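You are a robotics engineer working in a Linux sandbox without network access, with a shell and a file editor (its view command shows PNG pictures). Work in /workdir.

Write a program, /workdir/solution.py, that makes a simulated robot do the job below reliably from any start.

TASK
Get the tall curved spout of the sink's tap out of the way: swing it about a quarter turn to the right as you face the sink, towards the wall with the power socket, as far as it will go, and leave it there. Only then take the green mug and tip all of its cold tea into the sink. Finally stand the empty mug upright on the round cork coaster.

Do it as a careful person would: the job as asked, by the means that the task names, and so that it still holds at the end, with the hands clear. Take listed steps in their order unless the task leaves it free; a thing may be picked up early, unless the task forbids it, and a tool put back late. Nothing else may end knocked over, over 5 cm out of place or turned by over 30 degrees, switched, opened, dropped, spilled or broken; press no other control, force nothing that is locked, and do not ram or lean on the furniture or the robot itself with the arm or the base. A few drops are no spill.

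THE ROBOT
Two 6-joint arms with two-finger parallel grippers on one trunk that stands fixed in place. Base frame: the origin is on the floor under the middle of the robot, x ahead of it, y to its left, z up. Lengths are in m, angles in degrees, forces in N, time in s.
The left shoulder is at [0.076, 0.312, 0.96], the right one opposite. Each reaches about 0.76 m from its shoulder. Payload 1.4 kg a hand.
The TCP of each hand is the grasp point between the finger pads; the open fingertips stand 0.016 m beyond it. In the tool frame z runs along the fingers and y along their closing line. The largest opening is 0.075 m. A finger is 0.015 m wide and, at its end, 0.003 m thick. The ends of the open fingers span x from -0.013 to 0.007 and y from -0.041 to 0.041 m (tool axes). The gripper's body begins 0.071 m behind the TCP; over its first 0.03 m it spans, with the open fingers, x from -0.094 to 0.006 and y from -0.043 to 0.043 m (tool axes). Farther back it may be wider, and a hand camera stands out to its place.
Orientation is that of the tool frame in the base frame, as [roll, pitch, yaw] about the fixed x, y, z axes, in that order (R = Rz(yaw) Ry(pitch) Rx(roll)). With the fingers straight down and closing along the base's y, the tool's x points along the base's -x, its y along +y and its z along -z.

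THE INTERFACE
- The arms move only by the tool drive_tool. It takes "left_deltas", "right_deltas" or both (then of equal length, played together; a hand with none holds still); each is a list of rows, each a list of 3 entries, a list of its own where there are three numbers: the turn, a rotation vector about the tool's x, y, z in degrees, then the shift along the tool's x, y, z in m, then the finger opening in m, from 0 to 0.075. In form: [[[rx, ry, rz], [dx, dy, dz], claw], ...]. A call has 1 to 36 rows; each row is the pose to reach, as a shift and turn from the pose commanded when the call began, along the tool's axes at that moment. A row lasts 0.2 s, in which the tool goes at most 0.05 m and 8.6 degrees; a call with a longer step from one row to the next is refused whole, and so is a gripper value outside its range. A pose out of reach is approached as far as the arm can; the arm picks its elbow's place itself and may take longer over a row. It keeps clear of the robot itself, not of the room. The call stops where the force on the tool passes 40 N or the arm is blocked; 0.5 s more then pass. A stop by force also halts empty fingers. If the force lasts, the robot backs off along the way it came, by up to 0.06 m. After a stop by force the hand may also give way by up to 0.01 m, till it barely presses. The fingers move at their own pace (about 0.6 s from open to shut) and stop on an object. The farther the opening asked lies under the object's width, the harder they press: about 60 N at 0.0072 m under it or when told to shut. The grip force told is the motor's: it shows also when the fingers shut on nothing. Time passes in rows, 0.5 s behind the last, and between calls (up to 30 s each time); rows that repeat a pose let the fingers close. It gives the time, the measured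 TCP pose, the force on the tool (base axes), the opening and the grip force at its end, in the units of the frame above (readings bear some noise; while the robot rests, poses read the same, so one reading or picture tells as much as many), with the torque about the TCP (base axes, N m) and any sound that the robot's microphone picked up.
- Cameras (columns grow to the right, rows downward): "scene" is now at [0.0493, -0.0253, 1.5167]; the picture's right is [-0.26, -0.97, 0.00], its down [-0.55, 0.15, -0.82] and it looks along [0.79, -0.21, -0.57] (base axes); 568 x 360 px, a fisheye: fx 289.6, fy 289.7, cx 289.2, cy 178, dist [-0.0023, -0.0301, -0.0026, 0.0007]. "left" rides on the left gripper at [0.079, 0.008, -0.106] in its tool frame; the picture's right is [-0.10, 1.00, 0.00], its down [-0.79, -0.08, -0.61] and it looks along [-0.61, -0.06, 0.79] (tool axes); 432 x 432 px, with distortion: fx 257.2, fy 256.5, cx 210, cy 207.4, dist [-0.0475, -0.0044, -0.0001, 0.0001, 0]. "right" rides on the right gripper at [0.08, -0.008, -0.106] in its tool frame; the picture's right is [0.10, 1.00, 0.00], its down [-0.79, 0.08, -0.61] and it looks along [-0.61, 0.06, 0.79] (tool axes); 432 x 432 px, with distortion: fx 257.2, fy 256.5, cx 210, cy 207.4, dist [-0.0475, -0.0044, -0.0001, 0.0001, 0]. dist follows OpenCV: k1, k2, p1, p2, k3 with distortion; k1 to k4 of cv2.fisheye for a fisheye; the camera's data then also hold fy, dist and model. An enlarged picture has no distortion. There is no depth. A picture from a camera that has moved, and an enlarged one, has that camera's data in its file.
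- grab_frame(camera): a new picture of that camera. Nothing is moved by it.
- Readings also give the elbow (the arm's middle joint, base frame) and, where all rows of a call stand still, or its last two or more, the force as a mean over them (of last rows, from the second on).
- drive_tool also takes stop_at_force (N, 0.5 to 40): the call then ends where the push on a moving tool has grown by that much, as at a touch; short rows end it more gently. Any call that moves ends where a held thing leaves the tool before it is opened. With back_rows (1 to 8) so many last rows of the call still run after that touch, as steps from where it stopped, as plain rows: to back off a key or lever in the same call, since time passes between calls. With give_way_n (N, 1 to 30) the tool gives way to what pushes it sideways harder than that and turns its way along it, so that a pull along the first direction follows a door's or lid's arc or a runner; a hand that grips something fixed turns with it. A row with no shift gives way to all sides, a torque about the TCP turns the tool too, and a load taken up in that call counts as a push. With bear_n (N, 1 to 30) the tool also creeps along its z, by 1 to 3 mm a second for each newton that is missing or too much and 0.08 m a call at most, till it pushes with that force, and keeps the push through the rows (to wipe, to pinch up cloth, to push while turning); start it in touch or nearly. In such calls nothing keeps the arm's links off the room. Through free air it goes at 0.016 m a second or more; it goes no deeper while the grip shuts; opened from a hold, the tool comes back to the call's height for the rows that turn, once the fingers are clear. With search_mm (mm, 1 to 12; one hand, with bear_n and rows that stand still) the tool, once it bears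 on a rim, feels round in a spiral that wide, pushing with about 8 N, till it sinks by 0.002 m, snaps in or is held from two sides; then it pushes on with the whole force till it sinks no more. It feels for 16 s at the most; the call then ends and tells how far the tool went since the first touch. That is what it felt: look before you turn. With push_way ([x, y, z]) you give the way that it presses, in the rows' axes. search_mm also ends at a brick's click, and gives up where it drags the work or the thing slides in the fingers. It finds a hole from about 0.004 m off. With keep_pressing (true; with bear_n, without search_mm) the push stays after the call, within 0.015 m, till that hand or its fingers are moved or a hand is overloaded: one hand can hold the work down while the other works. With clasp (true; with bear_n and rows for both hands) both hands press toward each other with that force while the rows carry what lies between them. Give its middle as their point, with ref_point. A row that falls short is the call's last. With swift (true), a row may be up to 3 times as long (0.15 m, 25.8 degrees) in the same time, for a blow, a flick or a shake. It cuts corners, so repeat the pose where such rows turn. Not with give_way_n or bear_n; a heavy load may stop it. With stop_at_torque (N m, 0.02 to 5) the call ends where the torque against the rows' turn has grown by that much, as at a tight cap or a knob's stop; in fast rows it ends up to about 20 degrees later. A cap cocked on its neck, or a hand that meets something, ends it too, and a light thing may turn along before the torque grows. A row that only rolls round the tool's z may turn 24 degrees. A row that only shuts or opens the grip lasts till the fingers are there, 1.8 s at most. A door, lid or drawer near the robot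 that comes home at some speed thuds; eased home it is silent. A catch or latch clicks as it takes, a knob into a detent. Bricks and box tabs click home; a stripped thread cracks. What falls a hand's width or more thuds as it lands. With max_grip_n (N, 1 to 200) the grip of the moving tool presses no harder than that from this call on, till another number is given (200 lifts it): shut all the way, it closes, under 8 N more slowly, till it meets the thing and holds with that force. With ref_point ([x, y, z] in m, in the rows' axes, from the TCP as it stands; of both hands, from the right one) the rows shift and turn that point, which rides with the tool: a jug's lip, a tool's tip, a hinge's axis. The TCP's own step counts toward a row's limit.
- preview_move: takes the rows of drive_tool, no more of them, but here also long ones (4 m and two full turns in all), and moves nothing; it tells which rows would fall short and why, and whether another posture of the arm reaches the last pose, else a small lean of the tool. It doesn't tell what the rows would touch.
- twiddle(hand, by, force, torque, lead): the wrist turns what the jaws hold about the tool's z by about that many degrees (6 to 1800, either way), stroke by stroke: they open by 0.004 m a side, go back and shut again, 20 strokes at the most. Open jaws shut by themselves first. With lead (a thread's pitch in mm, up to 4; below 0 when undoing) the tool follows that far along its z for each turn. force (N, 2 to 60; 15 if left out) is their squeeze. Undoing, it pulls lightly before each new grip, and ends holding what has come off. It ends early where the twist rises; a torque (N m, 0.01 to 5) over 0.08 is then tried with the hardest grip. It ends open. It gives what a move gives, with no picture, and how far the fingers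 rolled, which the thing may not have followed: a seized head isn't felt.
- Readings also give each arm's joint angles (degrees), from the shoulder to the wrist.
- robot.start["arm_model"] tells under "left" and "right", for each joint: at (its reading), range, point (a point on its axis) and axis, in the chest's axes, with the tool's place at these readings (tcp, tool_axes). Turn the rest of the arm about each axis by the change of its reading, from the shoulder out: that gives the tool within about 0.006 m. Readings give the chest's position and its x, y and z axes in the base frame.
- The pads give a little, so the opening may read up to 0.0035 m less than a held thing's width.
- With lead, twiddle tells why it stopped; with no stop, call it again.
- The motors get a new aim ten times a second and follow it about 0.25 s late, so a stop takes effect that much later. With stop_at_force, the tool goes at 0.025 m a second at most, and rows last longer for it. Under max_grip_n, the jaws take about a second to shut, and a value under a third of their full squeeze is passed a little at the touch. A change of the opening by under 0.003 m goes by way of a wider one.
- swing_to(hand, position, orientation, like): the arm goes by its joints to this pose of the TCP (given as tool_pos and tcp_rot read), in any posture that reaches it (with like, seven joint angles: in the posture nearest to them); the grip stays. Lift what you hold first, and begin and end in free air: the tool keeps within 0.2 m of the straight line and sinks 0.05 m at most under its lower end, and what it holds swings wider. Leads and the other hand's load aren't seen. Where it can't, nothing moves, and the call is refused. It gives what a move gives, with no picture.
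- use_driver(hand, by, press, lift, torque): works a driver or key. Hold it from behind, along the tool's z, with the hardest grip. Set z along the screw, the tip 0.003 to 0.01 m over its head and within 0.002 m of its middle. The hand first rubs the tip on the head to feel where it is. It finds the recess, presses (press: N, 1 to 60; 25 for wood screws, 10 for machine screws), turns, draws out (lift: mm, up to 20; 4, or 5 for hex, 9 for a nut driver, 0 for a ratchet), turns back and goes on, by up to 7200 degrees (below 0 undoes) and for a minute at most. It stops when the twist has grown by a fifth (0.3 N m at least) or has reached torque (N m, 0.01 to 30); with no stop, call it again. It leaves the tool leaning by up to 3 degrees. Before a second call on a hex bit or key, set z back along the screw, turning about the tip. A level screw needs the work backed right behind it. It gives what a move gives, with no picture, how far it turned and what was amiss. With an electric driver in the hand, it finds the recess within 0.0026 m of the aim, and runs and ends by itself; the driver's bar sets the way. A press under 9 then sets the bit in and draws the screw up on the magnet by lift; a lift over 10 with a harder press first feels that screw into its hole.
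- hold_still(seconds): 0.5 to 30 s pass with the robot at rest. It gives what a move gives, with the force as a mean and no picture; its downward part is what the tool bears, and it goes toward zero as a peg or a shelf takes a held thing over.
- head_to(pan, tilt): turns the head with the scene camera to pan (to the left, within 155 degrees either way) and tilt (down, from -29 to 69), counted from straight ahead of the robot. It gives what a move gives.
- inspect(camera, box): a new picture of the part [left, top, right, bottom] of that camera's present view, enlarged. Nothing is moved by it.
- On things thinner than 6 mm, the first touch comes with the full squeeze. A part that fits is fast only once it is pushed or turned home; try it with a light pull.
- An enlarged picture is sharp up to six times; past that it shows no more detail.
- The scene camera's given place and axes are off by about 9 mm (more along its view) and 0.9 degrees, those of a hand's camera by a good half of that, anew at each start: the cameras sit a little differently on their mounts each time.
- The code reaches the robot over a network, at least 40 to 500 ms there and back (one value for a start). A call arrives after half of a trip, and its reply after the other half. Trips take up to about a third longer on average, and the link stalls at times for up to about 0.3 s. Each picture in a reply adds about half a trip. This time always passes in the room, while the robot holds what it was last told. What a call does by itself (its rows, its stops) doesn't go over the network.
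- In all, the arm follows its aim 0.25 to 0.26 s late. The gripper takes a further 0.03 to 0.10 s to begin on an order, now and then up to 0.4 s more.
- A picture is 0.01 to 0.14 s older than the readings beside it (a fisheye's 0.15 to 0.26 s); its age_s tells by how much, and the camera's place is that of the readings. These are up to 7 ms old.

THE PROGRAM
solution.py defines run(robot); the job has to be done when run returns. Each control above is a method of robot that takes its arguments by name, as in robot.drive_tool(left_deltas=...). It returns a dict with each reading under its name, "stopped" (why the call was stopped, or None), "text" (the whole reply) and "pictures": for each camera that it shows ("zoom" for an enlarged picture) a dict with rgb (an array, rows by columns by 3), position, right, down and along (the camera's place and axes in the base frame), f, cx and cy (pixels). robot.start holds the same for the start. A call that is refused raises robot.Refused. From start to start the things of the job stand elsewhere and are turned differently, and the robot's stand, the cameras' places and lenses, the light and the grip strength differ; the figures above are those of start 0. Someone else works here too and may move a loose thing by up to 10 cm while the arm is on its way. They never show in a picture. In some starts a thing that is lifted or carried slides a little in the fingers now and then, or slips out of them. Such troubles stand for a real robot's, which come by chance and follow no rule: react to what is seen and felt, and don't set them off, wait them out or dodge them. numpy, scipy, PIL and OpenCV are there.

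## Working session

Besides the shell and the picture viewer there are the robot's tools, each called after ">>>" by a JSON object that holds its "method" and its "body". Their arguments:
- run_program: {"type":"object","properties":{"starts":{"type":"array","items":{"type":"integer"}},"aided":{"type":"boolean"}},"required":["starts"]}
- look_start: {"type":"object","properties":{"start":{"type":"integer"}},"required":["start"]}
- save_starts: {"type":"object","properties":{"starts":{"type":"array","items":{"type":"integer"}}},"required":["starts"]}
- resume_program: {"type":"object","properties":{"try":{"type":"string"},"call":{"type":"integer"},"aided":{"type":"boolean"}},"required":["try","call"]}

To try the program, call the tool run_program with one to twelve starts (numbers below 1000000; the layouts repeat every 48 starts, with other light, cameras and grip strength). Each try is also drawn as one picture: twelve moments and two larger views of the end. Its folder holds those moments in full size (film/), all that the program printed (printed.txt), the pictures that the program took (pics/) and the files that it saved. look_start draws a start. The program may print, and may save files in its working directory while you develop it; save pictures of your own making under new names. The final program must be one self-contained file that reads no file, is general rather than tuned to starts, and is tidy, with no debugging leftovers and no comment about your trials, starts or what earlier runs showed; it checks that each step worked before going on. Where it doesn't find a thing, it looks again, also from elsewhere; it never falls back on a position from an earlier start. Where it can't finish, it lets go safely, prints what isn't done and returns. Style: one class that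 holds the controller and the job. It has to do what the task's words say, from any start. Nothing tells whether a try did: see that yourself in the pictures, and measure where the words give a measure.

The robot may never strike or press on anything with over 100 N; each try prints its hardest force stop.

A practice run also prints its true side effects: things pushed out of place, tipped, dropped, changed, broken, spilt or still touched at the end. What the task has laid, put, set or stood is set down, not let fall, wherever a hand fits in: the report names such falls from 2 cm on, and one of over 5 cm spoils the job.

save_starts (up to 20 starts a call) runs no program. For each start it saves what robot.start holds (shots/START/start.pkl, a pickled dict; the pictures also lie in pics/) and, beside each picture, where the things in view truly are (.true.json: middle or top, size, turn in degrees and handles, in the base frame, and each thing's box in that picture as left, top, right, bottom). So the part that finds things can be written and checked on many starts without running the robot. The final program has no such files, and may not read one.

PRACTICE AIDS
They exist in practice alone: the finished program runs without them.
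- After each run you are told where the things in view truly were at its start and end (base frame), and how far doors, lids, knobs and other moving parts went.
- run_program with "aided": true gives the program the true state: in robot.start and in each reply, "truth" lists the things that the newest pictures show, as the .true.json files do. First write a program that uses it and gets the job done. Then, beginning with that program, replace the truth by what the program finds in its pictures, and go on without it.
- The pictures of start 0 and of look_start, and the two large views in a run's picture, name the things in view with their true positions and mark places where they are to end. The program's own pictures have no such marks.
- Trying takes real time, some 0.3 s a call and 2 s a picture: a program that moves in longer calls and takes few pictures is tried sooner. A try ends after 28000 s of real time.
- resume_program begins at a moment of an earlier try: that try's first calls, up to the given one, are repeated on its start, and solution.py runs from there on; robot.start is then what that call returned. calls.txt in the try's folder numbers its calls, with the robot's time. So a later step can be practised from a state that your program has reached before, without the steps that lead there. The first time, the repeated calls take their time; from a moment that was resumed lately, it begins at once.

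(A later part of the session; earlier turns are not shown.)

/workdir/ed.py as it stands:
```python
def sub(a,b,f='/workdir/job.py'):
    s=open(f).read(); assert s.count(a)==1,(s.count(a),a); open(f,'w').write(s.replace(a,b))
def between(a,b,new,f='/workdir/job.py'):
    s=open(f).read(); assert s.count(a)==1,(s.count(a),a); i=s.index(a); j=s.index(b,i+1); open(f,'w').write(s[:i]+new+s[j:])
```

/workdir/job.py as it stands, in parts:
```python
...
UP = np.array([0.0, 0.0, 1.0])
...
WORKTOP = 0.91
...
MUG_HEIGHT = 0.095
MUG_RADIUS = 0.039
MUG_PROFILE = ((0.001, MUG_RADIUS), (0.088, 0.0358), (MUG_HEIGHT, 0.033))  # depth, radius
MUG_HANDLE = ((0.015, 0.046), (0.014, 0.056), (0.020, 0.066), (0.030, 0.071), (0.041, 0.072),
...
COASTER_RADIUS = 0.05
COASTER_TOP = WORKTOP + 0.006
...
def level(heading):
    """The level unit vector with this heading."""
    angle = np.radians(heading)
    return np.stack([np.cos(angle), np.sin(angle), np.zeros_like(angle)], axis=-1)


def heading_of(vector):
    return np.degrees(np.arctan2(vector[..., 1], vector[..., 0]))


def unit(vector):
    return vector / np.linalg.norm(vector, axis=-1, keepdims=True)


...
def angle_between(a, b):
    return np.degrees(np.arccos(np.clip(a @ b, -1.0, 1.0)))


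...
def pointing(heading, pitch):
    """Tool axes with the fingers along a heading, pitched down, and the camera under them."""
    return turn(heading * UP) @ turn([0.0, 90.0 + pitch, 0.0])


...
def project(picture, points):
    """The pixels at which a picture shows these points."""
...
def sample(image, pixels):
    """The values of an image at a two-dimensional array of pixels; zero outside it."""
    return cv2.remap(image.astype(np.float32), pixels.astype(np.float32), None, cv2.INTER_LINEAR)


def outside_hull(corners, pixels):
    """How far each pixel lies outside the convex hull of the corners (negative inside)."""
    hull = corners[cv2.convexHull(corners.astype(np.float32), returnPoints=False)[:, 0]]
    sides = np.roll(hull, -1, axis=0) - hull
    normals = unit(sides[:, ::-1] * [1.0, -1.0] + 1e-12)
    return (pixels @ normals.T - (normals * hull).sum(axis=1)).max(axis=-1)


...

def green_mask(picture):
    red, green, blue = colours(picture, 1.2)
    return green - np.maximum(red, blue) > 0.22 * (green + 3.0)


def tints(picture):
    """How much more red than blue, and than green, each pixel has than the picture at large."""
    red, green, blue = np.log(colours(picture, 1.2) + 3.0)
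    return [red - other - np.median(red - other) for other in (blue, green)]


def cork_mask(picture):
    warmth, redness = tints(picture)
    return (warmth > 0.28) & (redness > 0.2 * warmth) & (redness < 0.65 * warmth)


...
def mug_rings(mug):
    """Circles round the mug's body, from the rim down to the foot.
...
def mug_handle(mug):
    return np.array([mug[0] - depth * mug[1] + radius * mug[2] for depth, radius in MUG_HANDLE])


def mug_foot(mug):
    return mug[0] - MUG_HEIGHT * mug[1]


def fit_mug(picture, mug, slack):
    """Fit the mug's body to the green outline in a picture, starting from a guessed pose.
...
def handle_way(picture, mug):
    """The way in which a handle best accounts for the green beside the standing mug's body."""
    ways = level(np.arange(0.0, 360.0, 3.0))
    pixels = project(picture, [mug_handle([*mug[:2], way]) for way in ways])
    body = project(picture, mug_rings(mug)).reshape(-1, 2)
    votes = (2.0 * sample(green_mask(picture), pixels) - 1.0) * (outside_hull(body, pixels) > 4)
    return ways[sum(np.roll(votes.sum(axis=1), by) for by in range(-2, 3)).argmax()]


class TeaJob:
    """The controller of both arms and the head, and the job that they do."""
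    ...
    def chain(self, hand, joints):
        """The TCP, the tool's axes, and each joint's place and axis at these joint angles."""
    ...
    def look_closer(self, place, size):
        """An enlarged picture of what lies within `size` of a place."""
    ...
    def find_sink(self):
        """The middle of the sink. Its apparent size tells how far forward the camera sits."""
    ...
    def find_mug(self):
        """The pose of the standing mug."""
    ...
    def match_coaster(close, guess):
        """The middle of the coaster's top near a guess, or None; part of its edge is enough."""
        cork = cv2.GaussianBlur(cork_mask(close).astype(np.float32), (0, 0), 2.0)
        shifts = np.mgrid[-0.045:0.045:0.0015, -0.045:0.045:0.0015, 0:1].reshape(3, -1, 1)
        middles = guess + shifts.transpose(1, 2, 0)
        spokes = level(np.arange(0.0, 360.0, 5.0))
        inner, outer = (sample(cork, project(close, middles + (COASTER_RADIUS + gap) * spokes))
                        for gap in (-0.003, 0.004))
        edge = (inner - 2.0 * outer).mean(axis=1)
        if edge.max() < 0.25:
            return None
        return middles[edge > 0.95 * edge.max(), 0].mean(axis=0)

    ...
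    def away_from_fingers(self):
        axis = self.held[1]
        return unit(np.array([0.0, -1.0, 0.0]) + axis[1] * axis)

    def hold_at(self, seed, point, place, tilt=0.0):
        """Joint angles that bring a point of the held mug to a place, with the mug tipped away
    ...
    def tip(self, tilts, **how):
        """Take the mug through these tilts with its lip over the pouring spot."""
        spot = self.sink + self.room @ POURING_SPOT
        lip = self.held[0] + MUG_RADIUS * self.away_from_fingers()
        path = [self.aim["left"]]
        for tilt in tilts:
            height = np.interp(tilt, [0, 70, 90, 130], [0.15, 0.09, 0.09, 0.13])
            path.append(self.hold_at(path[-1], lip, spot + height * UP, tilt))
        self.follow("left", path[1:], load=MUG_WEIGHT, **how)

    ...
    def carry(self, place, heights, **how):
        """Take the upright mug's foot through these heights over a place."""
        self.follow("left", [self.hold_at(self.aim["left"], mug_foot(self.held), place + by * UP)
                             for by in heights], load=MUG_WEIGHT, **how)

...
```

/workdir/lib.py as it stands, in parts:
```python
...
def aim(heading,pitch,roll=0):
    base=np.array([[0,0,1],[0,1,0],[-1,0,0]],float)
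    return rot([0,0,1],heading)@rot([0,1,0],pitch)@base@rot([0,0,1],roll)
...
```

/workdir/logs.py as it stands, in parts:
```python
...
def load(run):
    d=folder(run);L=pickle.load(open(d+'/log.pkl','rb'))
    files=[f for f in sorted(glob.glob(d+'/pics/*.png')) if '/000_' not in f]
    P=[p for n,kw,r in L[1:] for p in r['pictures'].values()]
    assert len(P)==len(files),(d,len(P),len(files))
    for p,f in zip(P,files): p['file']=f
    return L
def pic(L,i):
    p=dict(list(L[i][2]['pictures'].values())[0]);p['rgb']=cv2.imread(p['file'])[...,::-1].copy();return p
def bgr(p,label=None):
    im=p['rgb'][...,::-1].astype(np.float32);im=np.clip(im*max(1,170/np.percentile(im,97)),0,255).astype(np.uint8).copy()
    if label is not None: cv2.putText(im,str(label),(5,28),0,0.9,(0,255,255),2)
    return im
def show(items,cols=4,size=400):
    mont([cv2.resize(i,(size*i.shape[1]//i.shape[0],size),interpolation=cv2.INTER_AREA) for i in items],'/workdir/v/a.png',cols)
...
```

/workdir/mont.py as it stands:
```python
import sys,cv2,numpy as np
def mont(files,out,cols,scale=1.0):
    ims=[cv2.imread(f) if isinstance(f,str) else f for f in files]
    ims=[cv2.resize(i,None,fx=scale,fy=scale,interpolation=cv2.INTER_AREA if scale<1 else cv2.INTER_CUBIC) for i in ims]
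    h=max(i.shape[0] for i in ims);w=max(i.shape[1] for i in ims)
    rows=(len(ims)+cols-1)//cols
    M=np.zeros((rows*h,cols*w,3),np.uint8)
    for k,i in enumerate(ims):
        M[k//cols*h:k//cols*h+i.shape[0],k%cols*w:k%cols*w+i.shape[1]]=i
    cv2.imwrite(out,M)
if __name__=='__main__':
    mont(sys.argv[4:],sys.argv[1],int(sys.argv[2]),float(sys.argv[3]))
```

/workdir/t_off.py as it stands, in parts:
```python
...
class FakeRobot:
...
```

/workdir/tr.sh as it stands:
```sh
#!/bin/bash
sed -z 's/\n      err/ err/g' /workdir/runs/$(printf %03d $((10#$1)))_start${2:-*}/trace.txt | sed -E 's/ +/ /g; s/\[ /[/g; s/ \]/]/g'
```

```bash
cd /workdir && python3 - <<'E'
from logs import *
import job
ims=[]
for s in [12,20,1,25,14,9]:
    L=load(f'13:{s}');p=pic(L,12);im=bgr(p,s)
    cv2.drawContours(im,cv2.findContours(job.green_mask(p).astype(np.uint8),cv2.RETR_LIST,cv2.CHAIN_APPROX_NONE)[0],-1,(0,0,255),1);ims.append(im)
show(ims,6,300)
E
```

```text
(no output)
```

View /workdir/v/a.png

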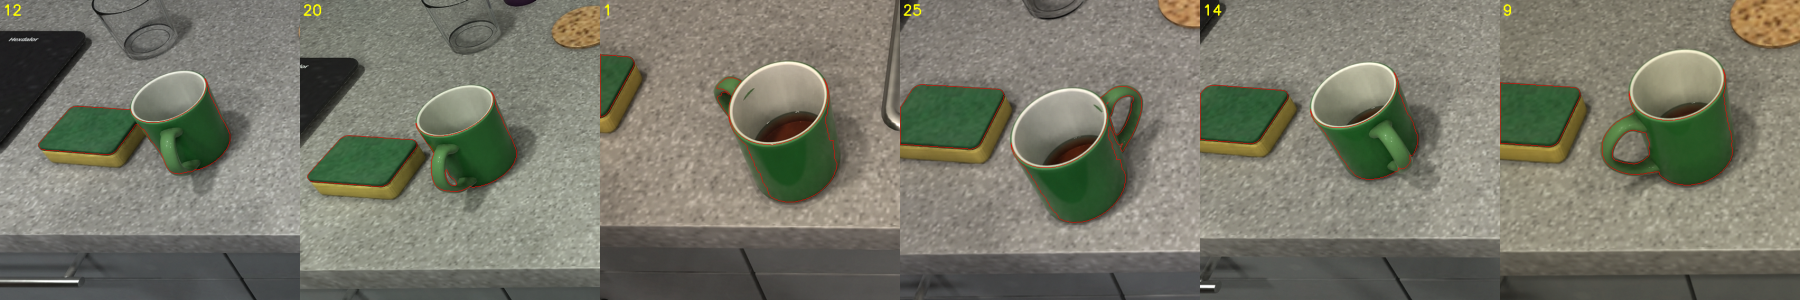

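```bash
cd /workdir && python3 - <<'E'
from ed import *
between("def green_mask(","def tints(","")
sub("def cork_mask(",'''def green_mask(picture):
    warmth, redness = tints(picture)
    return (redness < -0.17) & (redness - warmth < -0.14)


def cork_mask(''')
between('''    pixels = project(picture, [mug_handle([*mug[:2], way]) for way in ways])''',"    return ways[sum(",'''    on, past = (project(picture, [mug_handle([*mug[:2], stretch * way]) for way in ways])
                for stretch in (1.0, 1.3))
    body, green = project(picture, mug_rings(mug)).reshape(-1, 2), green_mask(picture)
    votes = (2.0 * sample(green, on) - 1.0) * (outside_hull(body, on) > 4)
    # Green that goes on past the handle belongs to something else.
    votes[:, 3:] -= 2.5 * (sample(green, past) * (outside_hull(body, past) > 40))[:, 3:]
''')
sub("        middles = guess + shifts.transpose(1, 2, 0)\n        spokes = level(np.arange(0.0, 360.0, 5.0))\n        inner, outer = (sample(cork, project(close, middles + (COASTER_RADIUS + gap) * spokes))",
"        middles = guess + shifts.transpose(1, 2, 0)\n        core = middles - 0.5 * (COASTER_TOP - WORKTOP) * UP\n        spokes = level(np.arange(0.0, 360.0, 5.0))\n        inner, outer = (sample(cork, project(close, core + (COASTER_RADIUS + gap) * spokes))")
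from logs import *
import job
ims=[]
def add(r,c):
    p=pic(load(r),c);im=bgr(p,r)
    cv2.drawContours(im,cv2.findContours(job.green_mask(p).astype(np.uint8),cv2.RETR_LIST,cv2.CHAIN_APPROX_NONE)[0],-1,(0,0,255),1);ims.append(im)
for s in [12,22,1,25,5,6]: add(f'13:{s}',12)
for c in(36,38,42,51): add('10',c)
for r in('12:13','12:25','12:21','11'):
    for c in (16,22): add(r,c)
show(ims,6,300)
E
python3 t_off.py
```

```text
22 [ 1 -3] 151.5 [-1 -6] [-2 -7  2] [2.4 0.9] 1 [3.8, 3.8, 0.5, 0.5] [[1.0], [0.88, 0.66]] 5 2.7
31 [1 2] 150.0 [ 0 -2] [ 0 -2  2] [1.7 1.7] 1 [4.3, 4.0, 0.2, 0.7] [[0.98], [0.97, 0.6]] 5 2.5
9 [ 4 -3] 150.0 [ 3 -6] [ 3 -6  2] [2.4 1.1] 2 [3.6, 3.7, 0.6, 0.6] [[0.98, 0.24, 0.1], [0.94, 0.67]] 5 2.6
12 [1 1] 148.5 [-1 -2] [-2 -3  2] [1.5 2.1] 3 [3.4, 3.4, 0.5, 0.5] [[0.99], [0.98, 0.62]] 5 2.3
20 [-2  4] 151.5 [-4 -2] [-4 -3  2] [1.4 1.9] 3 [3.3, 3.5, 0.2, 0.7] [[0.99], [0.91, 0.62]] 5 2.2
6 [-8  5] 150.0 [-8  4] [-10   5   4] [2.7 0.5] 0 [4.1, 3.8, 0.6, 0.7] [[0.98, 0.13, 0.11], [0.86, 0.69]] 5 2.5
13 [-5  7] 150.0 [-6  5] [-6  4  5] [2.2 1.6] 2 [4.7, 4.1, 0.5, 0.3] [[0.99], [0.95, 0.69]] 5 2.4
25 [-11   1] 150.0 [-13  -2] [-13  -4   4] [2.3 1.3] -2 [4.0, 3.7, 0.5, 0.5] [[1.0, 0.39, 0.21], [0.82, 0.67]] 5 2.5
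1 [1 4] 150.0 [-1  2] [1 4 2] [2.4 1.5] -3 [4.4, 3.9, 0.4, 0.5] [[0.99, 0.26, 0.24], [0.9, 0.71]] 5 2.2
5 [-11  -2] 150.0 [-15  -5] [-12  -4   2] [2.1 1.7] -2 [4.7, 4.2, 0.6, 0.4] [[0.99, 0.12], [0.96, 0.69]] 5 1.9
14 [ 1 -6] 150.0 [-3 -9] [ -2 -10   1] [2.4 2. ] -3 [4.2, 4.0, 0.6, 0.6] [[0.99], [0.98, 0.66]] 5 2.0
26 [-8 -3] 151.5 [-9 -7] [-8 -9  2] [2.3 1.3] -1 [3.5, 3.8, 0.5, 0.8] [[0.99], [0.83, 0.67]] 5 2.0
```

View /workdir/v/a.png

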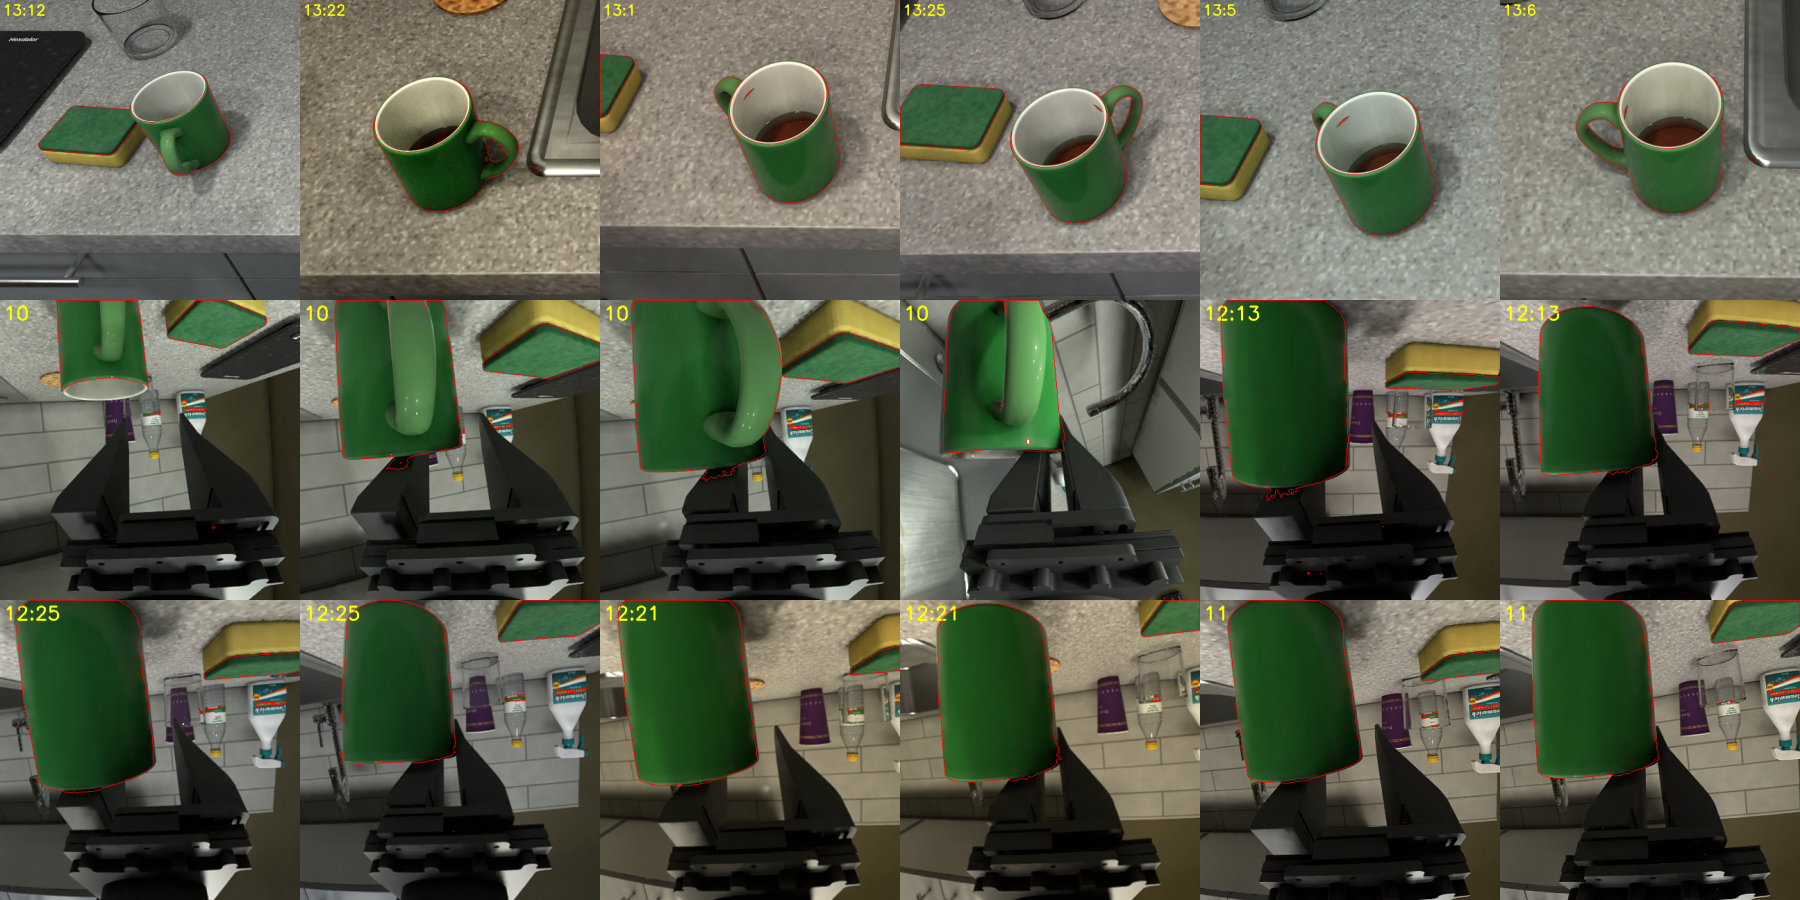

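```bash
cd /workdir && cat > t_prof.py <<'E'
exec(open('t_off.py').read().split('f0=job.fit_mug')[0])
D=[]
for s in [22,31,9,12,20,6,13,25,1,5,14,26]:
    L=load(f'13:{s}');J=TeaJob(FakeRobot(L));J.sink=J.find_sink();m=J.find_mug();z=J.look_closer(m[0]-0.04*UP,0.11);D.append((z,m))
for prof in [((0.001,0.039),(0.088,0.0358),(0.095,0.033)),((0.001,0.039),(0.088,0.037),(0.095,0.035)),((0.001,0.039),(0.09,0.0365),(0.095,0.035)),((0.001,0.039),(0.092,0.036),(0.095,0.0345)),((0.0,0.039),(0.092,0.036),(0.096,0.035)),((0.0,0.0393),(0.092,0.0368),(0.096,0.035)),((0.0,0.039),(0.05,0.0385),(0.092,0.036),(0.096,0.035)),((0.0,0.039),(0.05,0.038),(0.095,0.035)),((0.0,0.039),(0.05,0.038),(0.095,0.034))]:
    job.MUG_PROFILE=prof;R=[]
    for z,m in D:
        m=m.copy();m[0,2]=1.005;m[1]=UP
        a,q=fit_mug(z,m,(0.02,0.003,6));R.append([(a[0,2]-1.005)*1000,*np.degrees(a[1,:2]),q])
    print(prof,np.mean(R,0).round(2),np.std(R,0).round(2))
E
python3 t_prof.py
cat > t_plan.py <<'E'
import pickle,json,job,numpy as np
from job import *
np.set_printoptions(precision=3,suppress=True,linewidth=200)
for n in (0,4,6,9,20,31,14):
    S=pickle.load(open(f'shots/{n}/start.pkl','rb'))
    d=json.load(open(f'shots/{n}/pics/000_scene.true.json'));T=d['things'] if isinstance(d,dict) else d
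    g=lambda k:[t for t in T if t['name']==k][0]
    class R: start=S
    J=TeaJob(R);J.sink=np.r_[g('sink bowl')['centre'][:2],0.91];J.coaster=np.array(g('coaster')['top'])
    span=np.linalg.norm((J.coaster-J.arms['left']['points'][0])[:2]);pitch=np.interp(span,[0.58,0.7],[45,33])+6
    J.held=np.array([[-0.005,-0.033,0.018],UP,[1,0,0]])@pointing(0,pitch)
    J.aim['left']=np.array([10,0,100,20,90,0.])
    print(n,round(span,3),round(pitch))
    def fol(h,path,**k):
        q=path[-1];J.aim[h]=q;tcp,tool,P,_=J.chain(h,q);m=J.held@tool.T;m[0]+=tcp
        lip=m[0]+0.039*tool@J.away_from_fingers();low=m[0]+0.039*unit(m[1]*m[1,2]-UP+1e-9)
        print('  ',q.round(),'tilt',round(angle_between(m[1],UP)),'dir',round(heading_of(m[1])),'low-sink',low-J.sink,'foot-c',mug_foot(m)-J.coaster,'wz',P[3:,2].min().round(3),'cam',tcp+tool@[0.079,0.008,-0.106]-J.sink)
    J.follow=fol
    for a in ([0],range(10,71,10),range(80,131,10)): J.tip(a)
    J.tip(range(120,-1,-10));J.carry(J.coaster,[0.045,0])
E
python3 t_plan.py
```

```text
((0.001, 0.039), (0.088, 0.0358), (0.095, 0.033)) [1.01 2.22 1.52 3.82] [0.75 0.37 0.46 0.24]
((0.001, 0.039), (0.088, 0.037), (0.095, 0.035)) [-0.6   1.26  0.83  3.89] [0.73 0.19 0.26 0.22]
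((0.001, 0.039), (0.09, 0.0365), (0.095, 0.035)) [0.   1.23 0.84 3.9 ] [0.55 0.22 0.26 0.21]
((0.001, 0.039), (0.092, 0.036), (0.095, 0.0345)) [0.54 1.42 0.99 3.89] [0.55 0.26 0.31 0.21]
((0.0, 0.039), (0.092, 0.036), (0.096, 0.035)) [0.16 0.53 0.32 3.85] [0.55 0.35 0.24 0.2 ]
((0.0, 0.0393), (0.092, 0.0368), (0.096, 0.035)) [-1.67  0.72  0.46  3.88] [0.67 0.26 0.18 0.2 ]
((0.0, 0.039), (0.05, 0.0385), (0.092, 0.036), (0.096, 0.035)) [-0.85  0.57  0.38  3.77] [0.63 0.32 0.2  0.26]
((0.0, 0.039), (0.05, 0.038), (0.095, 0.035)) [-0.18  0.87  0.56  3.75] [0.64 0.34 0.25 0.22]
((0.0, 0.039), (0.05, 0.038), (0.095, 0.034)) [-0.03  1.36  0.89  3.47] [0.78 0.41 0.35 0.23]
0 0.596 49
   [ 32.  49.  34.  48. 108.  23.] tilt 12 dir 145 low-sink [-0.095  0.17   0.137] foot-c [-0.054 -0.263  0.046] wz 1.151 cam [-0.184  0.197  0.129]
   [ 36.  41.  68.  -4.  84. -78.] tilt 70 dir -180 low-sink [-0.06   0.105  0.09 ] foot-c [ 0.036 -0.294  0.088] wz 1.105 cam [-0.044  0.229  0.169]
   [  40.   42.   95.  -65.   87. -114.] tilt 120 dir 180 low-sink [-0.06   0.1    0.132] foot-c [-0.005 -0.3    0.207] wz 1.018 cam [-0.116  0.219  0.207]
   [ 32.  49.  34.  48. 108.  23.] tilt 12 dir 145 low-sink [-0.095  0.17   0.137] foot-c [-0.054 -0.263  0.046] wz 1.151 cam [-0.184  0.197  0.129]
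   [ 4. 52. 34. 52. 92.  3.] tilt 1 dir 167 low-sink [-0.034  0.409  0.1  ] foot-c [-0.001  0.    -0.   ] wz 1.12 cam [-0.119  0.444  0.109]
4 0.446 51
   [ 23.  46.  34.  60. 104.  19.] tilt 4 dir 148 low-sink [-0.095  0.166  0.145] foot-c [ 0.086 -0.297  0.047] wz 1.165 cam [-0.186  0.186  0.153]
   [ 28.  29.  87. -11.  84. -79.] tilt 70 dir -173 low-sink [-0.06   0.105  0.09 ] foot-c [ 0.184 -0.321  0.088] wz 1.106 cam [-0.061  0.229  0.17 ]
   [  33.   33.  111.  -73.   87. -113.] tilt 120 dir -174 low-sink [-0.059  0.101  0.132] foot-c [ 0.145 -0.331  0.207] wz 1.018 cam [-0.13   0.212  0.206]
   [ 23.  46.  34.  60. 104.  19.] tilt 4 dir 148 low-sink [-0.095  0.166  0.145] foot-c [ 0.086 -0.297  0.047] wz 1.165 cam [-0.186  0.186  0.153]
   [-14.  15.  91.  36.  84.  -7.] tilt 0 dir 6 low-sink [-0.103  0.442  0.101] foot-c [ 0. -0.  0.] wz 1.123 cam [-0.268  0.47   0.116]
6 0.672 42
   [ 40.  55.  34.  29. 110.  19.] tilt 18 dir 141 low-sink [-0.09   0.175  0.131] foot-c [-0.085 -0.209  0.047] wz 1.129 cam [-0.169  0.214  0.097]
   [ 42.  61.  34.   7.  84. -76.] tilt 71 dir -178 low-sink [-0.061  0.106  0.09 ] foot-c [-0.004 -0.234  0.089] wz 1.101 cam [-0.032  0.234  0.162]
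   [  44.   54.   73.  -54.   79. -115.] tilt 123 dir 175 low-sink [-0.06   0.101  0.131] foot-c [-0.048 -0.247  0.21 ] wz 1.018 cam [-0.093  0.227  0.212]
   [ 40.  55.  34.  29. 110.  19.] tilt 18 dir 141 low-sink [-0.09   0.175  0.131] foot-c [-0.085 -0.209  0.047] wz 1.129 cam [-0.169  0.214  0.097]
   [19. 56. 34. 35. 97.  7.] tilt 7 dir 159 low-sink [-0.005  0.363  0.095] foot-c [-0.004  0.001 -0.   ] wz 1.102 cam [-0.086  0.407  0.077]
9 0.622 47
   [ 35.  55.  34.  28. 111.  23.] tilt 23 dir 148 low-sink [-0.101  0.173  0.125] foot-c [ 0.003 -0.204  0.047] wz 1.125 cam [-0.186  0.198  0.094]
   [ 36.  62.  34.   5.  83. -78.] tilt 73 dir -179 low-sink [-0.063  0.109  0.09 ] foot-c [ 0.081 -0.227  0.093] wz 1.098 cam [-0.048  0.236  0.163]
   [  40.   57.   67.  -52.   85. -115.] tilt 121 dir -180 low-sink [-0.06   0.101  0.132] foot-c [ 0.043 -0.237  0.208] wz 1.018 cam [-0.114  0.22   0.209]
   [ 35.  55.  34.  28. 111.  23.] tilt 23 dir 148 low-sink [-0.101  0.173  0.125] foot-c [ 0.003 -0.204  0.047] wz 1.125 cam [-0.186  0.198  0.094]
   [15. 53. 34. 47. 95.  6.] tilt 3 dir 160 low-sink [-0.085  0.354  0.098] foot-c [-0.002  0.    -0.   ] wz 1.115 cam [-0.167  0.398  0.098]
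20 0.717 39
   [15. 49. 34. 46. 92.  2.] tilt 1 dir 145 low-sink [-0.084  0.166  0.149] foot-c [-0.13  -0.243  0.049] wz 1.158 cam [-0.168  0.21   0.136]
   [ 21.  34.  83. -14.  84. -76.] tilt 70 dir -154 low-sink [-0.06   0.105  0.09 ] foot-c [-0.047 -0.236  0.088] wz 1.101 cam [-0.08   0.237  0.161]
   [  23.   36.  105.  -69.   75. -115.] tilt 124 dir -164 low-sink [-0.059  0.102  0.131] foot-c [-0.083 -0.269  0.21 ] wz 1.019 cam [-0.13   0.21   0.214]
   [15. 49. 34. 46. 92.  2.] tilt 1 dir 145 low-sink [-0.084  0.166  0.149] foot-c [-0.13  -0.243  0.049] wz 1.158 cam [-0.168  0.21   0.136]
   [-6. 60. 34. 23. 99.  8.] tilt 13 dir -175 low-sink [0.013 0.38  0.089] foot-c [-0.007 -0.001 -0.001] wz 1.088 cam [-0.077  0.384  0.056]
31 0.635 46
   [ 9. 38. 47. 50. 84. -6.] tilt 0 dir 140 low-sink [-0.078  0.167  0.15 ] foot-c [-0.093 -0.219  0.049] wz 1.166 cam [-0.156  0.219  0.152]
   [ 18.  20. 101. -17.  84. -77.] tilt 70 dir -158 low-sink [-0.06   0.105  0.09 ] foot-c [-0.01  -0.218  0.088] wz 1.104 cam [-0.083  0.231  0.166]
   [  23.   26.  123.  -77.   84. -115.] tilt 122 dir -162 low-sink [-0.059  0.101  0.132] foot-c [-0.046 -0.242  0.209] wz 1.018 cam [-0.143  0.2    0.21 ]
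   [ 9. 39. 47. 50. 84. -6.] tilt 0 dir -61 low-sink [-0.029  0.108  0.15 ] foot-c [-0.093 -0.219  0.049] wz 1.166 cam [-0.155  0.22   0.152]
   [-10.  54.  34.  44.  96.   6.] tilt 4 dir -174 low-sink [-0.003  0.356  0.098] foot-c [-0.002 -0.    -0.   ] wz 1.112 cam [-0.096  0.36   0.093]
14 0.685 41
   [19. 45. 39. 47. 84. -5.] tilt 0 dir 132 low-sink [-0.069  0.169  0.15 ] foot-c [-0.144 -0.228  0.049] wz 1.16 cam [-0.138  0.233  0.141]
   [ 27.  28.  91. -16.  84. -76.] tilt 70 dir -162 low-sink [-0.06   0.105  0.09 ] foot-c [-0.063 -0.232  0.088] wz 1.102 cam [-0.065  0.237  0.162]
   [  30.   32.  113.  -73.   77. -115.] tilt 123 dir -171 low-sink [-0.059  0.102  0.131] foot-c [-0.103 -0.257  0.21 ] wz 1.019 cam [-0.12   0.216  0.213]
   [19. 46. 38. 47. 84. -5.] tilt 0 dir -70 low-sink [-0.029  0.103  0.15 ] foot-c [-0.143 -0.228  0.049] wz 1.161 cam [-0.137  0.234  0.141]
   [-1. 57. 34. 31. 98.  7.] tilt 9 dir 179 low-sink [0.044 0.369 0.094] foot-c [-0.005  0.    -0.   ] wz 1.098 cam [-0.047  0.384  0.071]
```

```bash
cd /workdir && python3 - <<'E'
from ed import *
sub("((0.001, MUG_RADIUS), (0.088, 0.0358), (MUG_HEIGHT, 0.033))","((0.0, MUG_RADIUS), (0.092, 0.036), (MUG_HEIGHT, 0.035))")
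sub('''        path = [self.aim["left"]]
        for tilt in tilts:
            height = np.interp(tilt, [0, 70, 90, 130], [0.15, 0.09, 0.09, 0.13])
            path.append(self.hold_at(path[-1], lip, spot + height * UP, tilt))
''','''        homeward = level(heading_of(self.arms["left"]["points"][0] - spot))
        path = [self.aim["left"]]
        for tilt in tilts:
            height = np.interp(tilt, [0, 70, 90, 130], [0.15, 0.09, 0.09, 0.13])
            short = np.interp(tilt, [0, 40], [0.03, 0.0])
            path.append(self.hold_at(path[-1], lip, spot + height * UP + short * homeward, tilt))
''')
E
cat solution.py
```

```text
import sys; sys.path.insert(0,'/workdir')
import dev
def run(robot): dev.main(robot)
```

>>> {"method": "run_program", "body": {"starts": [0,20,8,6], "aided": true}}

```text
start 0: the program ran to its end; ended at 132 s after 68 calls; force stops 0; side effects: none; picture: runs/014_start0/film.png
truly, at the start (base frame, m): tap spout middle [0.811, -0.137, 1.182], turned to -30.0 degrees (shut 0.0, open 60.0); mug middle [0.469, 0.153, 0.957], turned 52.0 degrees; sink bowl middle [0.644, -0.176, 0.752], turned -90.0 degrees; coaster top [0.651, 0.224, 0.916], turned -98.0 degrees; kitchen scale tare button middle [0.442, 0.525, 0.929], slid to -0.0 (shut 0.0, open 0.002); sponge middle [0.448, 0.38, 0.926]; kitchen scale middle [0.528, 0.58, 0.919], turned -90.0 degrees; tap lever middle [0.878, -0.235, 0.982], turned to -0.0 degrees (shut 0.0, open 40.0); tumbler middle [0.628, 0.333, 0.956], turned -90.0 degrees; top service counter drawer middle [0.575, 0.493, 0.779], slid to 0.0 (shut 0.0, open 0.475); mug middle [0.488, -0.74, 0.957], turned -120.0 degrees
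truly, at the end (base frame, m): tap spout middle [0.839, -0.243, 1.182], turned to 60.0 degrees (shut 0.0, open 60.0); mug middle [0.657, 0.253, 0.963], turned 76.0 degrees; sink bowl middle [0.644, -0.176, 0.752], turned -90.0 degrees; coaster top [0.652, 0.224, 0.916], turned -98.0 degrees; sponge middle [0.448, 0.38, 0.926]; kitchen scale middle [0.528, 0.58, 0.919], turned -90.0 degrees; mug middle [0.488, -0.74, 0.957], turned -120.0 degrees
truly, parts that move: tap spout turns from 0 (shut) to 60 (open) degrees: -30 at the start, -30 to 60 on the way, 60 at the end; kitchen scale tare button slides from 0 (shut) to 2 (open) mm: -0 at the start, -0 to -0 on the way, -0 at the end; tap lever turns from 0 (shut) to 40 (open) degrees: -0 at the start, -0 to -0 on the way, -0 at the end; top service counter drawer slides from 0 (shut) to 475 (open) mm: 0 at the start, 0 to 0 on the way, 0 at the end; spray bottle trigger turns from 0 (shut) to 20 (open) degrees: -0 at the start, -0 to -0 on the way, -0 at the end; second service counter drawer slides from 0 (shut) to 475 (open) mm: 0 at the start, 0 to 0 on the way, 0 at the end

start 20: the program ran to its end; ended at 235 s after 165 calls; force stops 0; side effects: mug green tipped; picture: runs/014_start20/film.png
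truly, at the start (base frame, m): tap spout middle [0.861, 0.013, 1.182], turned to -30.0 degrees (shut 0.0, open 60.0); mug middle [0.497, 0.406, 0.957], turned -177.0 degrees; sink bowl middle [0.695, -0.026, 0.752], turned -90.0 degrees; coaster top [0.774, 0.36, 0.916], turned 91.0 degrees; sponge middle [0.498, 0.53, 0.926]; mug middle [0.538, -0.59, 0.957], turned -120.0 degrees; kitchen scale tare button middle [0.492, 0.675, 0.929], slid to -0.0 (shut 0.0, open 0.002)
truly, at the end (base frame, m): tap spout middle [0.889, -0.093, 1.182], turned to 60.0 degrees (shut 0.0, open 60.0); mug middle [0.453, 0.407, 0.955], turned -170.0 degrees; sink bowl middle [0.695, -0.026, 0.752], turned -90.0 degrees; coaster top [0.774, 0.36, 0.916], turned 91.0 degrees; sponge middle [0.498, 0.53, 0.926]; kitchen scale tare button middle [0.492, 0.675, 0.929], slid to -0.0 (shut 0.0, open 0.002); mug middle [0.538, -0.59, 0.957], turned -120.0 degrees; teapot lid middle [0.557, -0.794, 1.039], turned -100.0 degrees; kitchen scale middle [0.578, 0.73, 0.919], turned -90.0 degrees; teapot middle [0.558, -0.79, 0.969], turned -100.0 degrees
truly, parts that move: tap spout turns from 0 (shut) to 60 (open) degrees: -30 at the start, -30 to 60 on the way, 60 at the end; kitchen scale tare button slides from 0 (shut) to 2 (open) mm: -0 at the start, -0 to -0 on the way, -0 at the end; tap lever turns from 0 (shut) to 40 (open) degrees: -0 at the start, -0 to -0 on the way, -0 at the end; top service counter drawer slides from 0 (shut) to 475 (open) mm: 0 at the start, 0 to 0 on the way, 0 at the end; second service counter drawer slides from 0 (shut) to 475 (open) mm: 0 at the start, 0 to 0 on the way, 0 at the end
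Not done: emptying and standing the mug (the green mug is not to be seen standing on the worktop).

start 8: the program ran to its end; ended at 111 s after 63 calls; force stops 0; side effects: none; picture: runs/014_start8/film.png
truly, at the start (base frame, m): tap spout middle [0.811, -0.137, 1.182], turned to -30.0 degrees (shut 0.0, open 60.0); mug middle [0.389, 0.208, 0.957], turned -46.0 degrees; sink bowl middle [0.644, -0.176, 0.752], turned -90.0 degrees; coaster top [0.648, 0.154, 0.916], turned -174.0 degrees; kitchen scale tare button middle [0.442, 0.525, 0.929], slid to -0.0 (shut 0.0, open 0.002); sponge middle [0.448, 0.38, 0.926]; kitchen scale middle [0.528, 0.58, 0.919], turned -90.0 degrees; tumbler middle [0.597, 0.37, 0.956], turned -90.0 degrees; tap lever middle [0.878, -0.235, 0.982], turned to -0.0 degrees (shut 0.0, open 40.0); top service counter drawer middle [0.575, 0.493, 0.779], slid to 0.0 (shut 0.0, open 0.475); mug middle [0.488, -0.74, 0.957], turned -120.0 degrees
truly, at the end (base frame, m): tap spout middle [0.839, -0.243, 1.182], turned to 60.0 degrees (shut 0.0, open 60.0); mug middle [0.664, 0.145, 0.963], turned -34.0 degrees; sink bowl middle [0.644, -0.176, 0.752], turned -90.0 degrees; coaster top [0.649, 0.154, 0.916], turned -174.0 degrees; sponge middle [0.448, 0.38, 0.926]; kitchen scale middle [0.528, 0.58, 0.919], turned -90.0 degrees; mug middle [0.488, -0.74, 0.957], turned -120.0 degrees; tumbler middle [0.597, 0.37, 0.956], turned -90.0 degrees
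truly, parts that move: tap spout turns from 0 (shut) to 60 (open) degrees: -30 at the start, -30 to 60 on the way, 60 at the end; kitchen scale tare button slides from 0 (shut) to 2 (open) mm: -0 at the start, -0 to -0 on the way, -0 at the end; tap lever turns from 0 (shut) to 40 (open) degrees: -0 at the start, -0 to -0 on the way, -0 at the end; top service counter drawer slides from 0 (shut) to 475 (open) mm: 0 at the start, 0 to 0 on the way, 0 at the end

start 6: the program ran to its end; ended at 339 s after 192 calls; force stops 0; side effects: none; picture: runs/014_start6/film.png
truly, at the start (base frame, m): tap spout middle [0.811, -0.237, 1.182], turned to -30.0 degrees (shut 0.0, open 60.0); mug middle [0.414, 0.067, 0.957], turned 87.0 degrees; sink bowl middle [0.644, -0.276, 0.752], turned -90.0 degrees; coaster top [0.69, 0.067, 0.916], turned 68.0 degrees; kitchen scale tare button middle [0.442, 0.425, 0.929], slid to -0.0 (shut 0.0, open 0.002); sponge middle [0.448, 0.28, 0.926]; kitchen scale middle [0.528, 0.48, 0.919], turned -90.0 degrees; tap lever middle [0.878, -0.335, 0.982], turned to -0.0 degrees (shut 0.0, open 40.0); coaster middle [0.69, 0.067, 0.913], turned 68.0 degrees; top service counter drawer middle [0.575, 0.393, 0.779], slid to 0.0 (shut 0.0, open 0.475); sink stopper middle [0.872, -0.086, 0.926], turned -90.0 degrees
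truly, at the end (base frame, m): tap spout middle [0.838, -0.343, 1.182], turned to 59.1 degrees (shut 0.0, open 60.0); mug middle [0.408, 0.067, 0.957], turned 96.0 degrees; sink bowl middle [0.644, -0.276, 0.752], turned -90.0 degrees; coaster top [0.69, 0.067, 0.916], turned 68.0 degrees; kitchen scale middle [0.528, 0.48, 0.919], turned -90.0 degrees; sponge middle [0.448, 0.28, 0.926]; mug middle [0.488, -0.84, 0.957], turned -120.0 degrees
truly, parts that move: tap spout turns from 0 (shut) to 60 (open) degrees: -30 at the start, -30 to 59.1 on the way, 59.1 at the end; kitchen scale tare button slides from 0 (shut) to 2 (open) mm: -0 at the start, -0 to -0 on the way, -0 at the end; tap lever turns from 0 (shut) to 40 (open) degrees: -0 at the start, -0 to -0 on the way, -0 at the end; top service counter drawer slides from 0 (shut) to 475 (open) mm: 0 at the start, 0 to 0 on the way, 0 at the end
Not done: emptying and standing the mug (the fingers do not get round the mug's wall).
```

```bash
cd /workdir; ./tr.sh 14 20 | sed -n '/find_mug/,$p' | head -60 | cut -c1-190; echo; ./tr.sh 14 6 | sed -n '5,42p' | cut -c1-190
```

```text
 36 find_mug [0.514 0.405 1.005] lean[0. 1.] h-177 foot [0.513 0.403 0.91] true [0.516 0.407 0.957] -177.0
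37 pick_up l [0.472 0.423 1.057] w 40.1 q [-14 -4 107 20 97 5] [0.516 0.407 0.957] 0 err [-1 0 2]
 38 fit [0.514 0.405 1.005] lean[0. 1.] h-177 m3.8
 39 fit [0.503 0.412 1.015] lean[-1. -0.] h-177 m3.2
40 pick_up l [0.492 0.443 1.039] w 40.1 q [-17 2 106 16 96 4] [0.516 0.407 0.957] 0 err [-3 -1 -2]
 41 fit [0.5 0.414 1.015] lean[-5. -1.] h-177 m2.3
42 pick_up l [0.496 0.447 1.007] w 40.1 q [-17 3 112 7 95 4] [0.516 0.407 0.957] 0 err [0 -1 6]
 43 fit [0.499 0.414 1.013] lean[-4. -1.] h-177 m1.7
44 pick_up l [0.499 0.448 1.004] w 40.1 q [-17 3 114 3 95 3] [0.516 0.407 0.957] 0 err [9 0 13]
 45 fit [0.5 0.414 1.012] lean[-3. -1.] h-177 m1.3
46 pick_up l [0.497 0.448 1.006] w 40.1 q [-17 2 117 0 94 3] [0.515 0.407 0.958] 1 err [14 2 23]
 47 fit [0.498 0.414 1.012] lean[-3. -1.] h-177 m1.4
48 pick_up l [0.495 0.448 1.006] w 40.1 q [-18 0 120 -4 94 3] [0.514 0.407 0.958] 2 err [19 3 33]
 49 fit [0.496 0.415 1.012] lean[-4. -1.] h-177 m1.4
50 pick_up l [0.492 0.449 1.007] w 40.1 q [-18 -1 123 -8 94 3] [0.513 0.407 0.958] 4 err [23 5 44]
 51 fit [0.493 0.415 1.012] lean[-5. -1.] h-177 m1.3
SETBACK the fingers do not get round the mug's wall
52 set_fingers<release<let_go l [0.492 0.449 1.007] w 40.1 q [-18 -1 123 -8 94 3] [0.513 0.407 0.958] 4 err [23 5 44]
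53 release<let_go l [0.469 0.442 1.042] w 40.1 q [-18 -3 109 18 94 3] [0.515 0.407 0.957] 0 err [0 -1 -9]
54 release<let_go l [0.468 0.441 1.111] w 40.1 q [-18 -3 94 31 94 3] [0.515 0.407 0.957] 0 err [-1 -2 0]
55 park<release<let_go l [0.252 0.526 1.157] w 40.1 q [-50 -20 90 60 90 0] [0.515 0.407 0.957] 0 err [2 0 -3]
 58 match_coaster [0.771 0.358 0.916]
 60 fit [0.513 0.405 1.006] lean[0. 1.] h0 m3.6
 60 fit [0.513 0.405 1.005] lean[0. 1.] h-174 m3.7
 60 find_mug [0.513 0.405 1.005] lean[0. 1.] h-174 foot [0.513 0.404 0.91] true [0.515 0.407 0.957] -176.0
61 pick_up l [0.471 0.424 1.059] w 40.1 q [-15 -4 107 20 97 5] [0.515 0.407 0.957] 0 err [-1 0 4]
 62 fit [0.513 0.405 1.005] lean[0. 1.] h-174 m3.7
 63 fit [0.503 0.412 1.015] lean[-2. -0.] h-174 m2.9
64 pick_up l [0.492 0.442 1.036] w 40.1 q [-17 2 106 16 96 4] [0.515 0.407 0.957] 0 err [-4 -2 -3]
 65 fit [0.499 0.415 1.015] lean[-5. -1.] h-174 m2.2
66 pick_up l [0.495 0.448 1.008] w 40.1 q [-17 3 112 8 95 3] [0.515 0.407 0.957] 0 err [1 -1 6]
 67 fit [0.498 0.415 1.012] lean[-2. -1.] h-174 m1.4
68 pick_up l [0.498 0.449 1.005] w 40.1 q [-18 2 115 3 94 3] [0.515 0.407 0.957] 0 err [9 1 16]
 69 fit [0.499 0.415 1.011] lean[-1. -1.] h-174 m1.3
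70 pick_up l [0.496 0.449 1.006] w 40.1 q [-18 1 118 -2 94 3] [0.514 0.407 0.958] 1 err [14 3 27]
 71 fit [0.497 0.415 1.012] lean[-3. -1.] h-174 m1.1
72 pick_up l [0.494 0.449 1.007] w 39.9 q [-18 0 121 -6 94 3] [0.514 0.407 0.958] 2 err [20 4 38]
 73 fit [0.494 0.415 1.012] lean[-5. -1.] h-174 m1.1
74 pick_up l [0.492 0.45 1.008] w 40.0 q [-18 -1 124 -10 94 3] [0.512 0.408 0.958] 3 err [25 6 51]
 75 fit [0.492 0.416 1.011] lean[-5. -0.] h-174 m1.1
SETBACK the fingers do not get round the mug's wall
76 set_fingers<release<let_go l [0.492 0.45 1.008] w 40.0 q [-18 -1 124 -10 94 3] [0.512 0.408 0.958] 4 err [25 6 50]
77 release<let_go l [0.467 0.443 1.043] w 40.0 q [-18 -4 110 18 94 3] [0.515 0.409 0.957] 0 err [0 -1 -8]
78 release<let_go l [0.465 0.443 1.111] w 40.0 q [-18 -3 95 31 94 3] [0.515 0.409 0.957] 0 err [-1 -1 0]
79 park<release<let_go l [0.252 0.526 1.158] w 40.0 q [-50 -20 91 59 90 0] [0.515 0.409 0.957] 0 err [2 0 -2]
 82 match_coaster [0.77 0.357 0.916]
 84 fit [0.512 0.405 1.006] lean[0. 1.] h0 m3.5
 84 fit [0.512 0.406 1.006] lean[0. 1.] h-174 m3.6
 84 find_mug [0.512 0.406 1.006] lean[0. 1.] h-174 foot [0.512 0.404 0.911] true [0.515 0.409 0.957] -175.0
85 pick_up l [0.471 0.425 1.059] w 40.0 q [-15 -4 107 20 97 4] [0.515 0.409 0.957] 0 err [-1 1 3]
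 86 fit [0.512 0.406 1.006] lean[0. 1.] h-174 m3.6
 87 fit [0.501 0.413 1.015] lean[-2. -0.] h-174 m2.9
88 pick_up l [0.491 0.441 1.038] w 40.0 q [-16 1 106 16 96 4] [0.515 0.409 0.957] 0 err [-3 -3 -2]
 89 fit [0.499 0.415 1.015] lean[-4. -1.] h-174 m2.2
90 pick_up l [0.494 0.45 1.007] w 40.0 q [-18 3 112 8 94 3] [0.515 0.409 0.957] 0 err [0 -1 7]
 91 fit [0.498 0.415 1.012] lean[-2. -1.] h-174 m1.4
92 pick_up l [0.498 0.451 1.004] w 40.0 q [-18 3 115 3 94 3] [0.515 0.409 0.957] 0 err [8 2 15]
 93 fit [0.499 0.415 1.01] lean[0. -1.] h-174 m1.2
94 pick_up l [0.497 0.449 1.005] w 40.0 q [-18 2 118 -2 94 3] [0.514 0.408 0.958] 1 err [15 5 26]
 95 fit [0.463 0.422 1.] lean[-1. 3.] h-174 m0.9

 10 find_sink [0.639 -0.268 0.91]
 12 find_spout 150.0
13 push_spout<swing_spout r [0.714 -0.109 1.146] w 0.0 q [16 39 73 -37 90 0] -30.0 err [-1 -1 4]
14 push_spout<swing_spout r [0.796 -0.41 1.147] w 0.0 q [-9 61 38 -29 89 0] 54.6 err [-2 8 8]
15 push_spout<swing_spout r [0.798 -0.413 1.144] w 0.0 q [-9 63 36 -31 89 0] 55.9 err [-2 7 5]
16 push_spout<swing_spout r [0.797 -0.422 1.144] w 0.0 q [-10 64 36 -31 89 0] 58.9 err [1 14 5]
17 push_spout<swing_spout r [0.797 -0.423 1.144] w 0.0 q [-10 64 36 -31 88 1] 59.1 err [3 28 5]
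18 push_spout<swing_spout r [0.797 -0.425 1.144] w 0.0 q [-10 64 36 -31 88 1] 59.1 err [7 42 5]
19 push_spout<swing_spout r [0.786 -0.418 1.132] w 0.0 q [-10 58 48 -36 88 1] 59.1 err [3 -3 -12]
20 push_spout<swing_spout r [0.645 -0.385 1.137] w 0.0 q [-9 23 106 -60 89 1] 59.1 err [4 -1 -7]
21 park<push_spout<swing_spout r [0.252 -0.527 1.157] w 0.0 q [-50 -20 90 60 90 0] 59.1 err [2 -1 -3]
 22 push_spout True
 24 find_spout 240.0
 26 match_coaster [0.682 0.071 0.916]
 28 fit [0.408 0.054 1.004] lean[1. 0.] h0 m3.9
 28 fit [0.408 0.054 1.003] lean[1. 0.] h87 m3.8
 28 find_mug [0.408 0.054 1.003] lean[1. 0.] h87 foot [0.407 0.054 0.908] true [0.413 0.048 0.957] 87.0
29 pick_up l [0.421 0.099 1.054] w 40.1 q [20 0 100 33 62 -24] [0.413 0.048 0.957] 0 err [1 1 1]
 30 fit [0.408 0.054 1.004] lean[1. 0.] h87 m3.6
 31 fit [0.407 0.062 0.994] lean[5. 2.] h87 m1.6
32 pick_up l [0.435 0.075 1.027] w 40.1 q [23 4 103 25 63 -22] [0.413 0.048 0.957] 0 err [-1 1 5]
 33 fit [0.409 0.06 0.994] lean[6. 2.] h87 m2.3
34 pick_up l [0.444 0.071 0.982] w 40.1 q [23 6 111 13 63 -22] [0.413 0.048 0.957] 0 err [3 -2 12]
 35 fit [0.412 0.055 0.992] lean[5. -1.] h87 m2.6
36 pick_up l [0.447 0.068 0.981] w 40.1 q [23 6 112 10 63 -22] [0.413 0.048 0.957] 0 err [7 -3 19]
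 37 fit [0.412 0.053 0.991] lean[5. -2.] h87 m2.6
38 pick_up l [0.448 0.065 0.98] w 39.8 q [23 6 114 7 63 -21] [0.413 0.048 0.957] 0 err [13 -4 26]
 39 fit [0.412 0.051 0.991] lean[4. -3.] h87 m2.6
40 pick_up l [0.449 0.063 0.981] w 39.4 q [24 6 116 3 63 -21] [0.413 0.047 0.957] 0 err [20 -6 34]
 41 fit [0.413 0.051 0.989] lean[5. -5.] h86 m1.8
42 pick_up l [0.45 0.061 0.982] w 39.4 q [24 5 119 -2 63 -20] [0.413 0.047 0.958] 0 err [27 -9 46]
 43 fit [0.414 0.056 0.985] lean[6. -6.] h86 m1.5
SETBACK the fingers do not get round the mug's wall
44 set_fingers<release<let_go l [0.45 0.061 0.982] w 39.3 q [24 5 119 -2 64 -20] [0.413 0.047 0.958] 0 err [27 -9 46]
45 release<let_go l [0.425 0.071 1.045] w 40.0 q [24 2 100 30 65 -21] [0.41 0.051 0.957] 0 err [2 1 -6]
46 release<let_go l [0.424 0.072 1.11] w 40.0 q [24 4 84 44 65 -21] [0.41 0.051 0.957] 0 err [1 2 -1]
47 park<release<let_go l [0.251 0.526 1.16] w 40.0 q [-50 -20 90 60 90 0] [0.41 0.051 0.957] 0 err [1 0 0]
 50 match_coaster [0.682 0.071 0.916]
```

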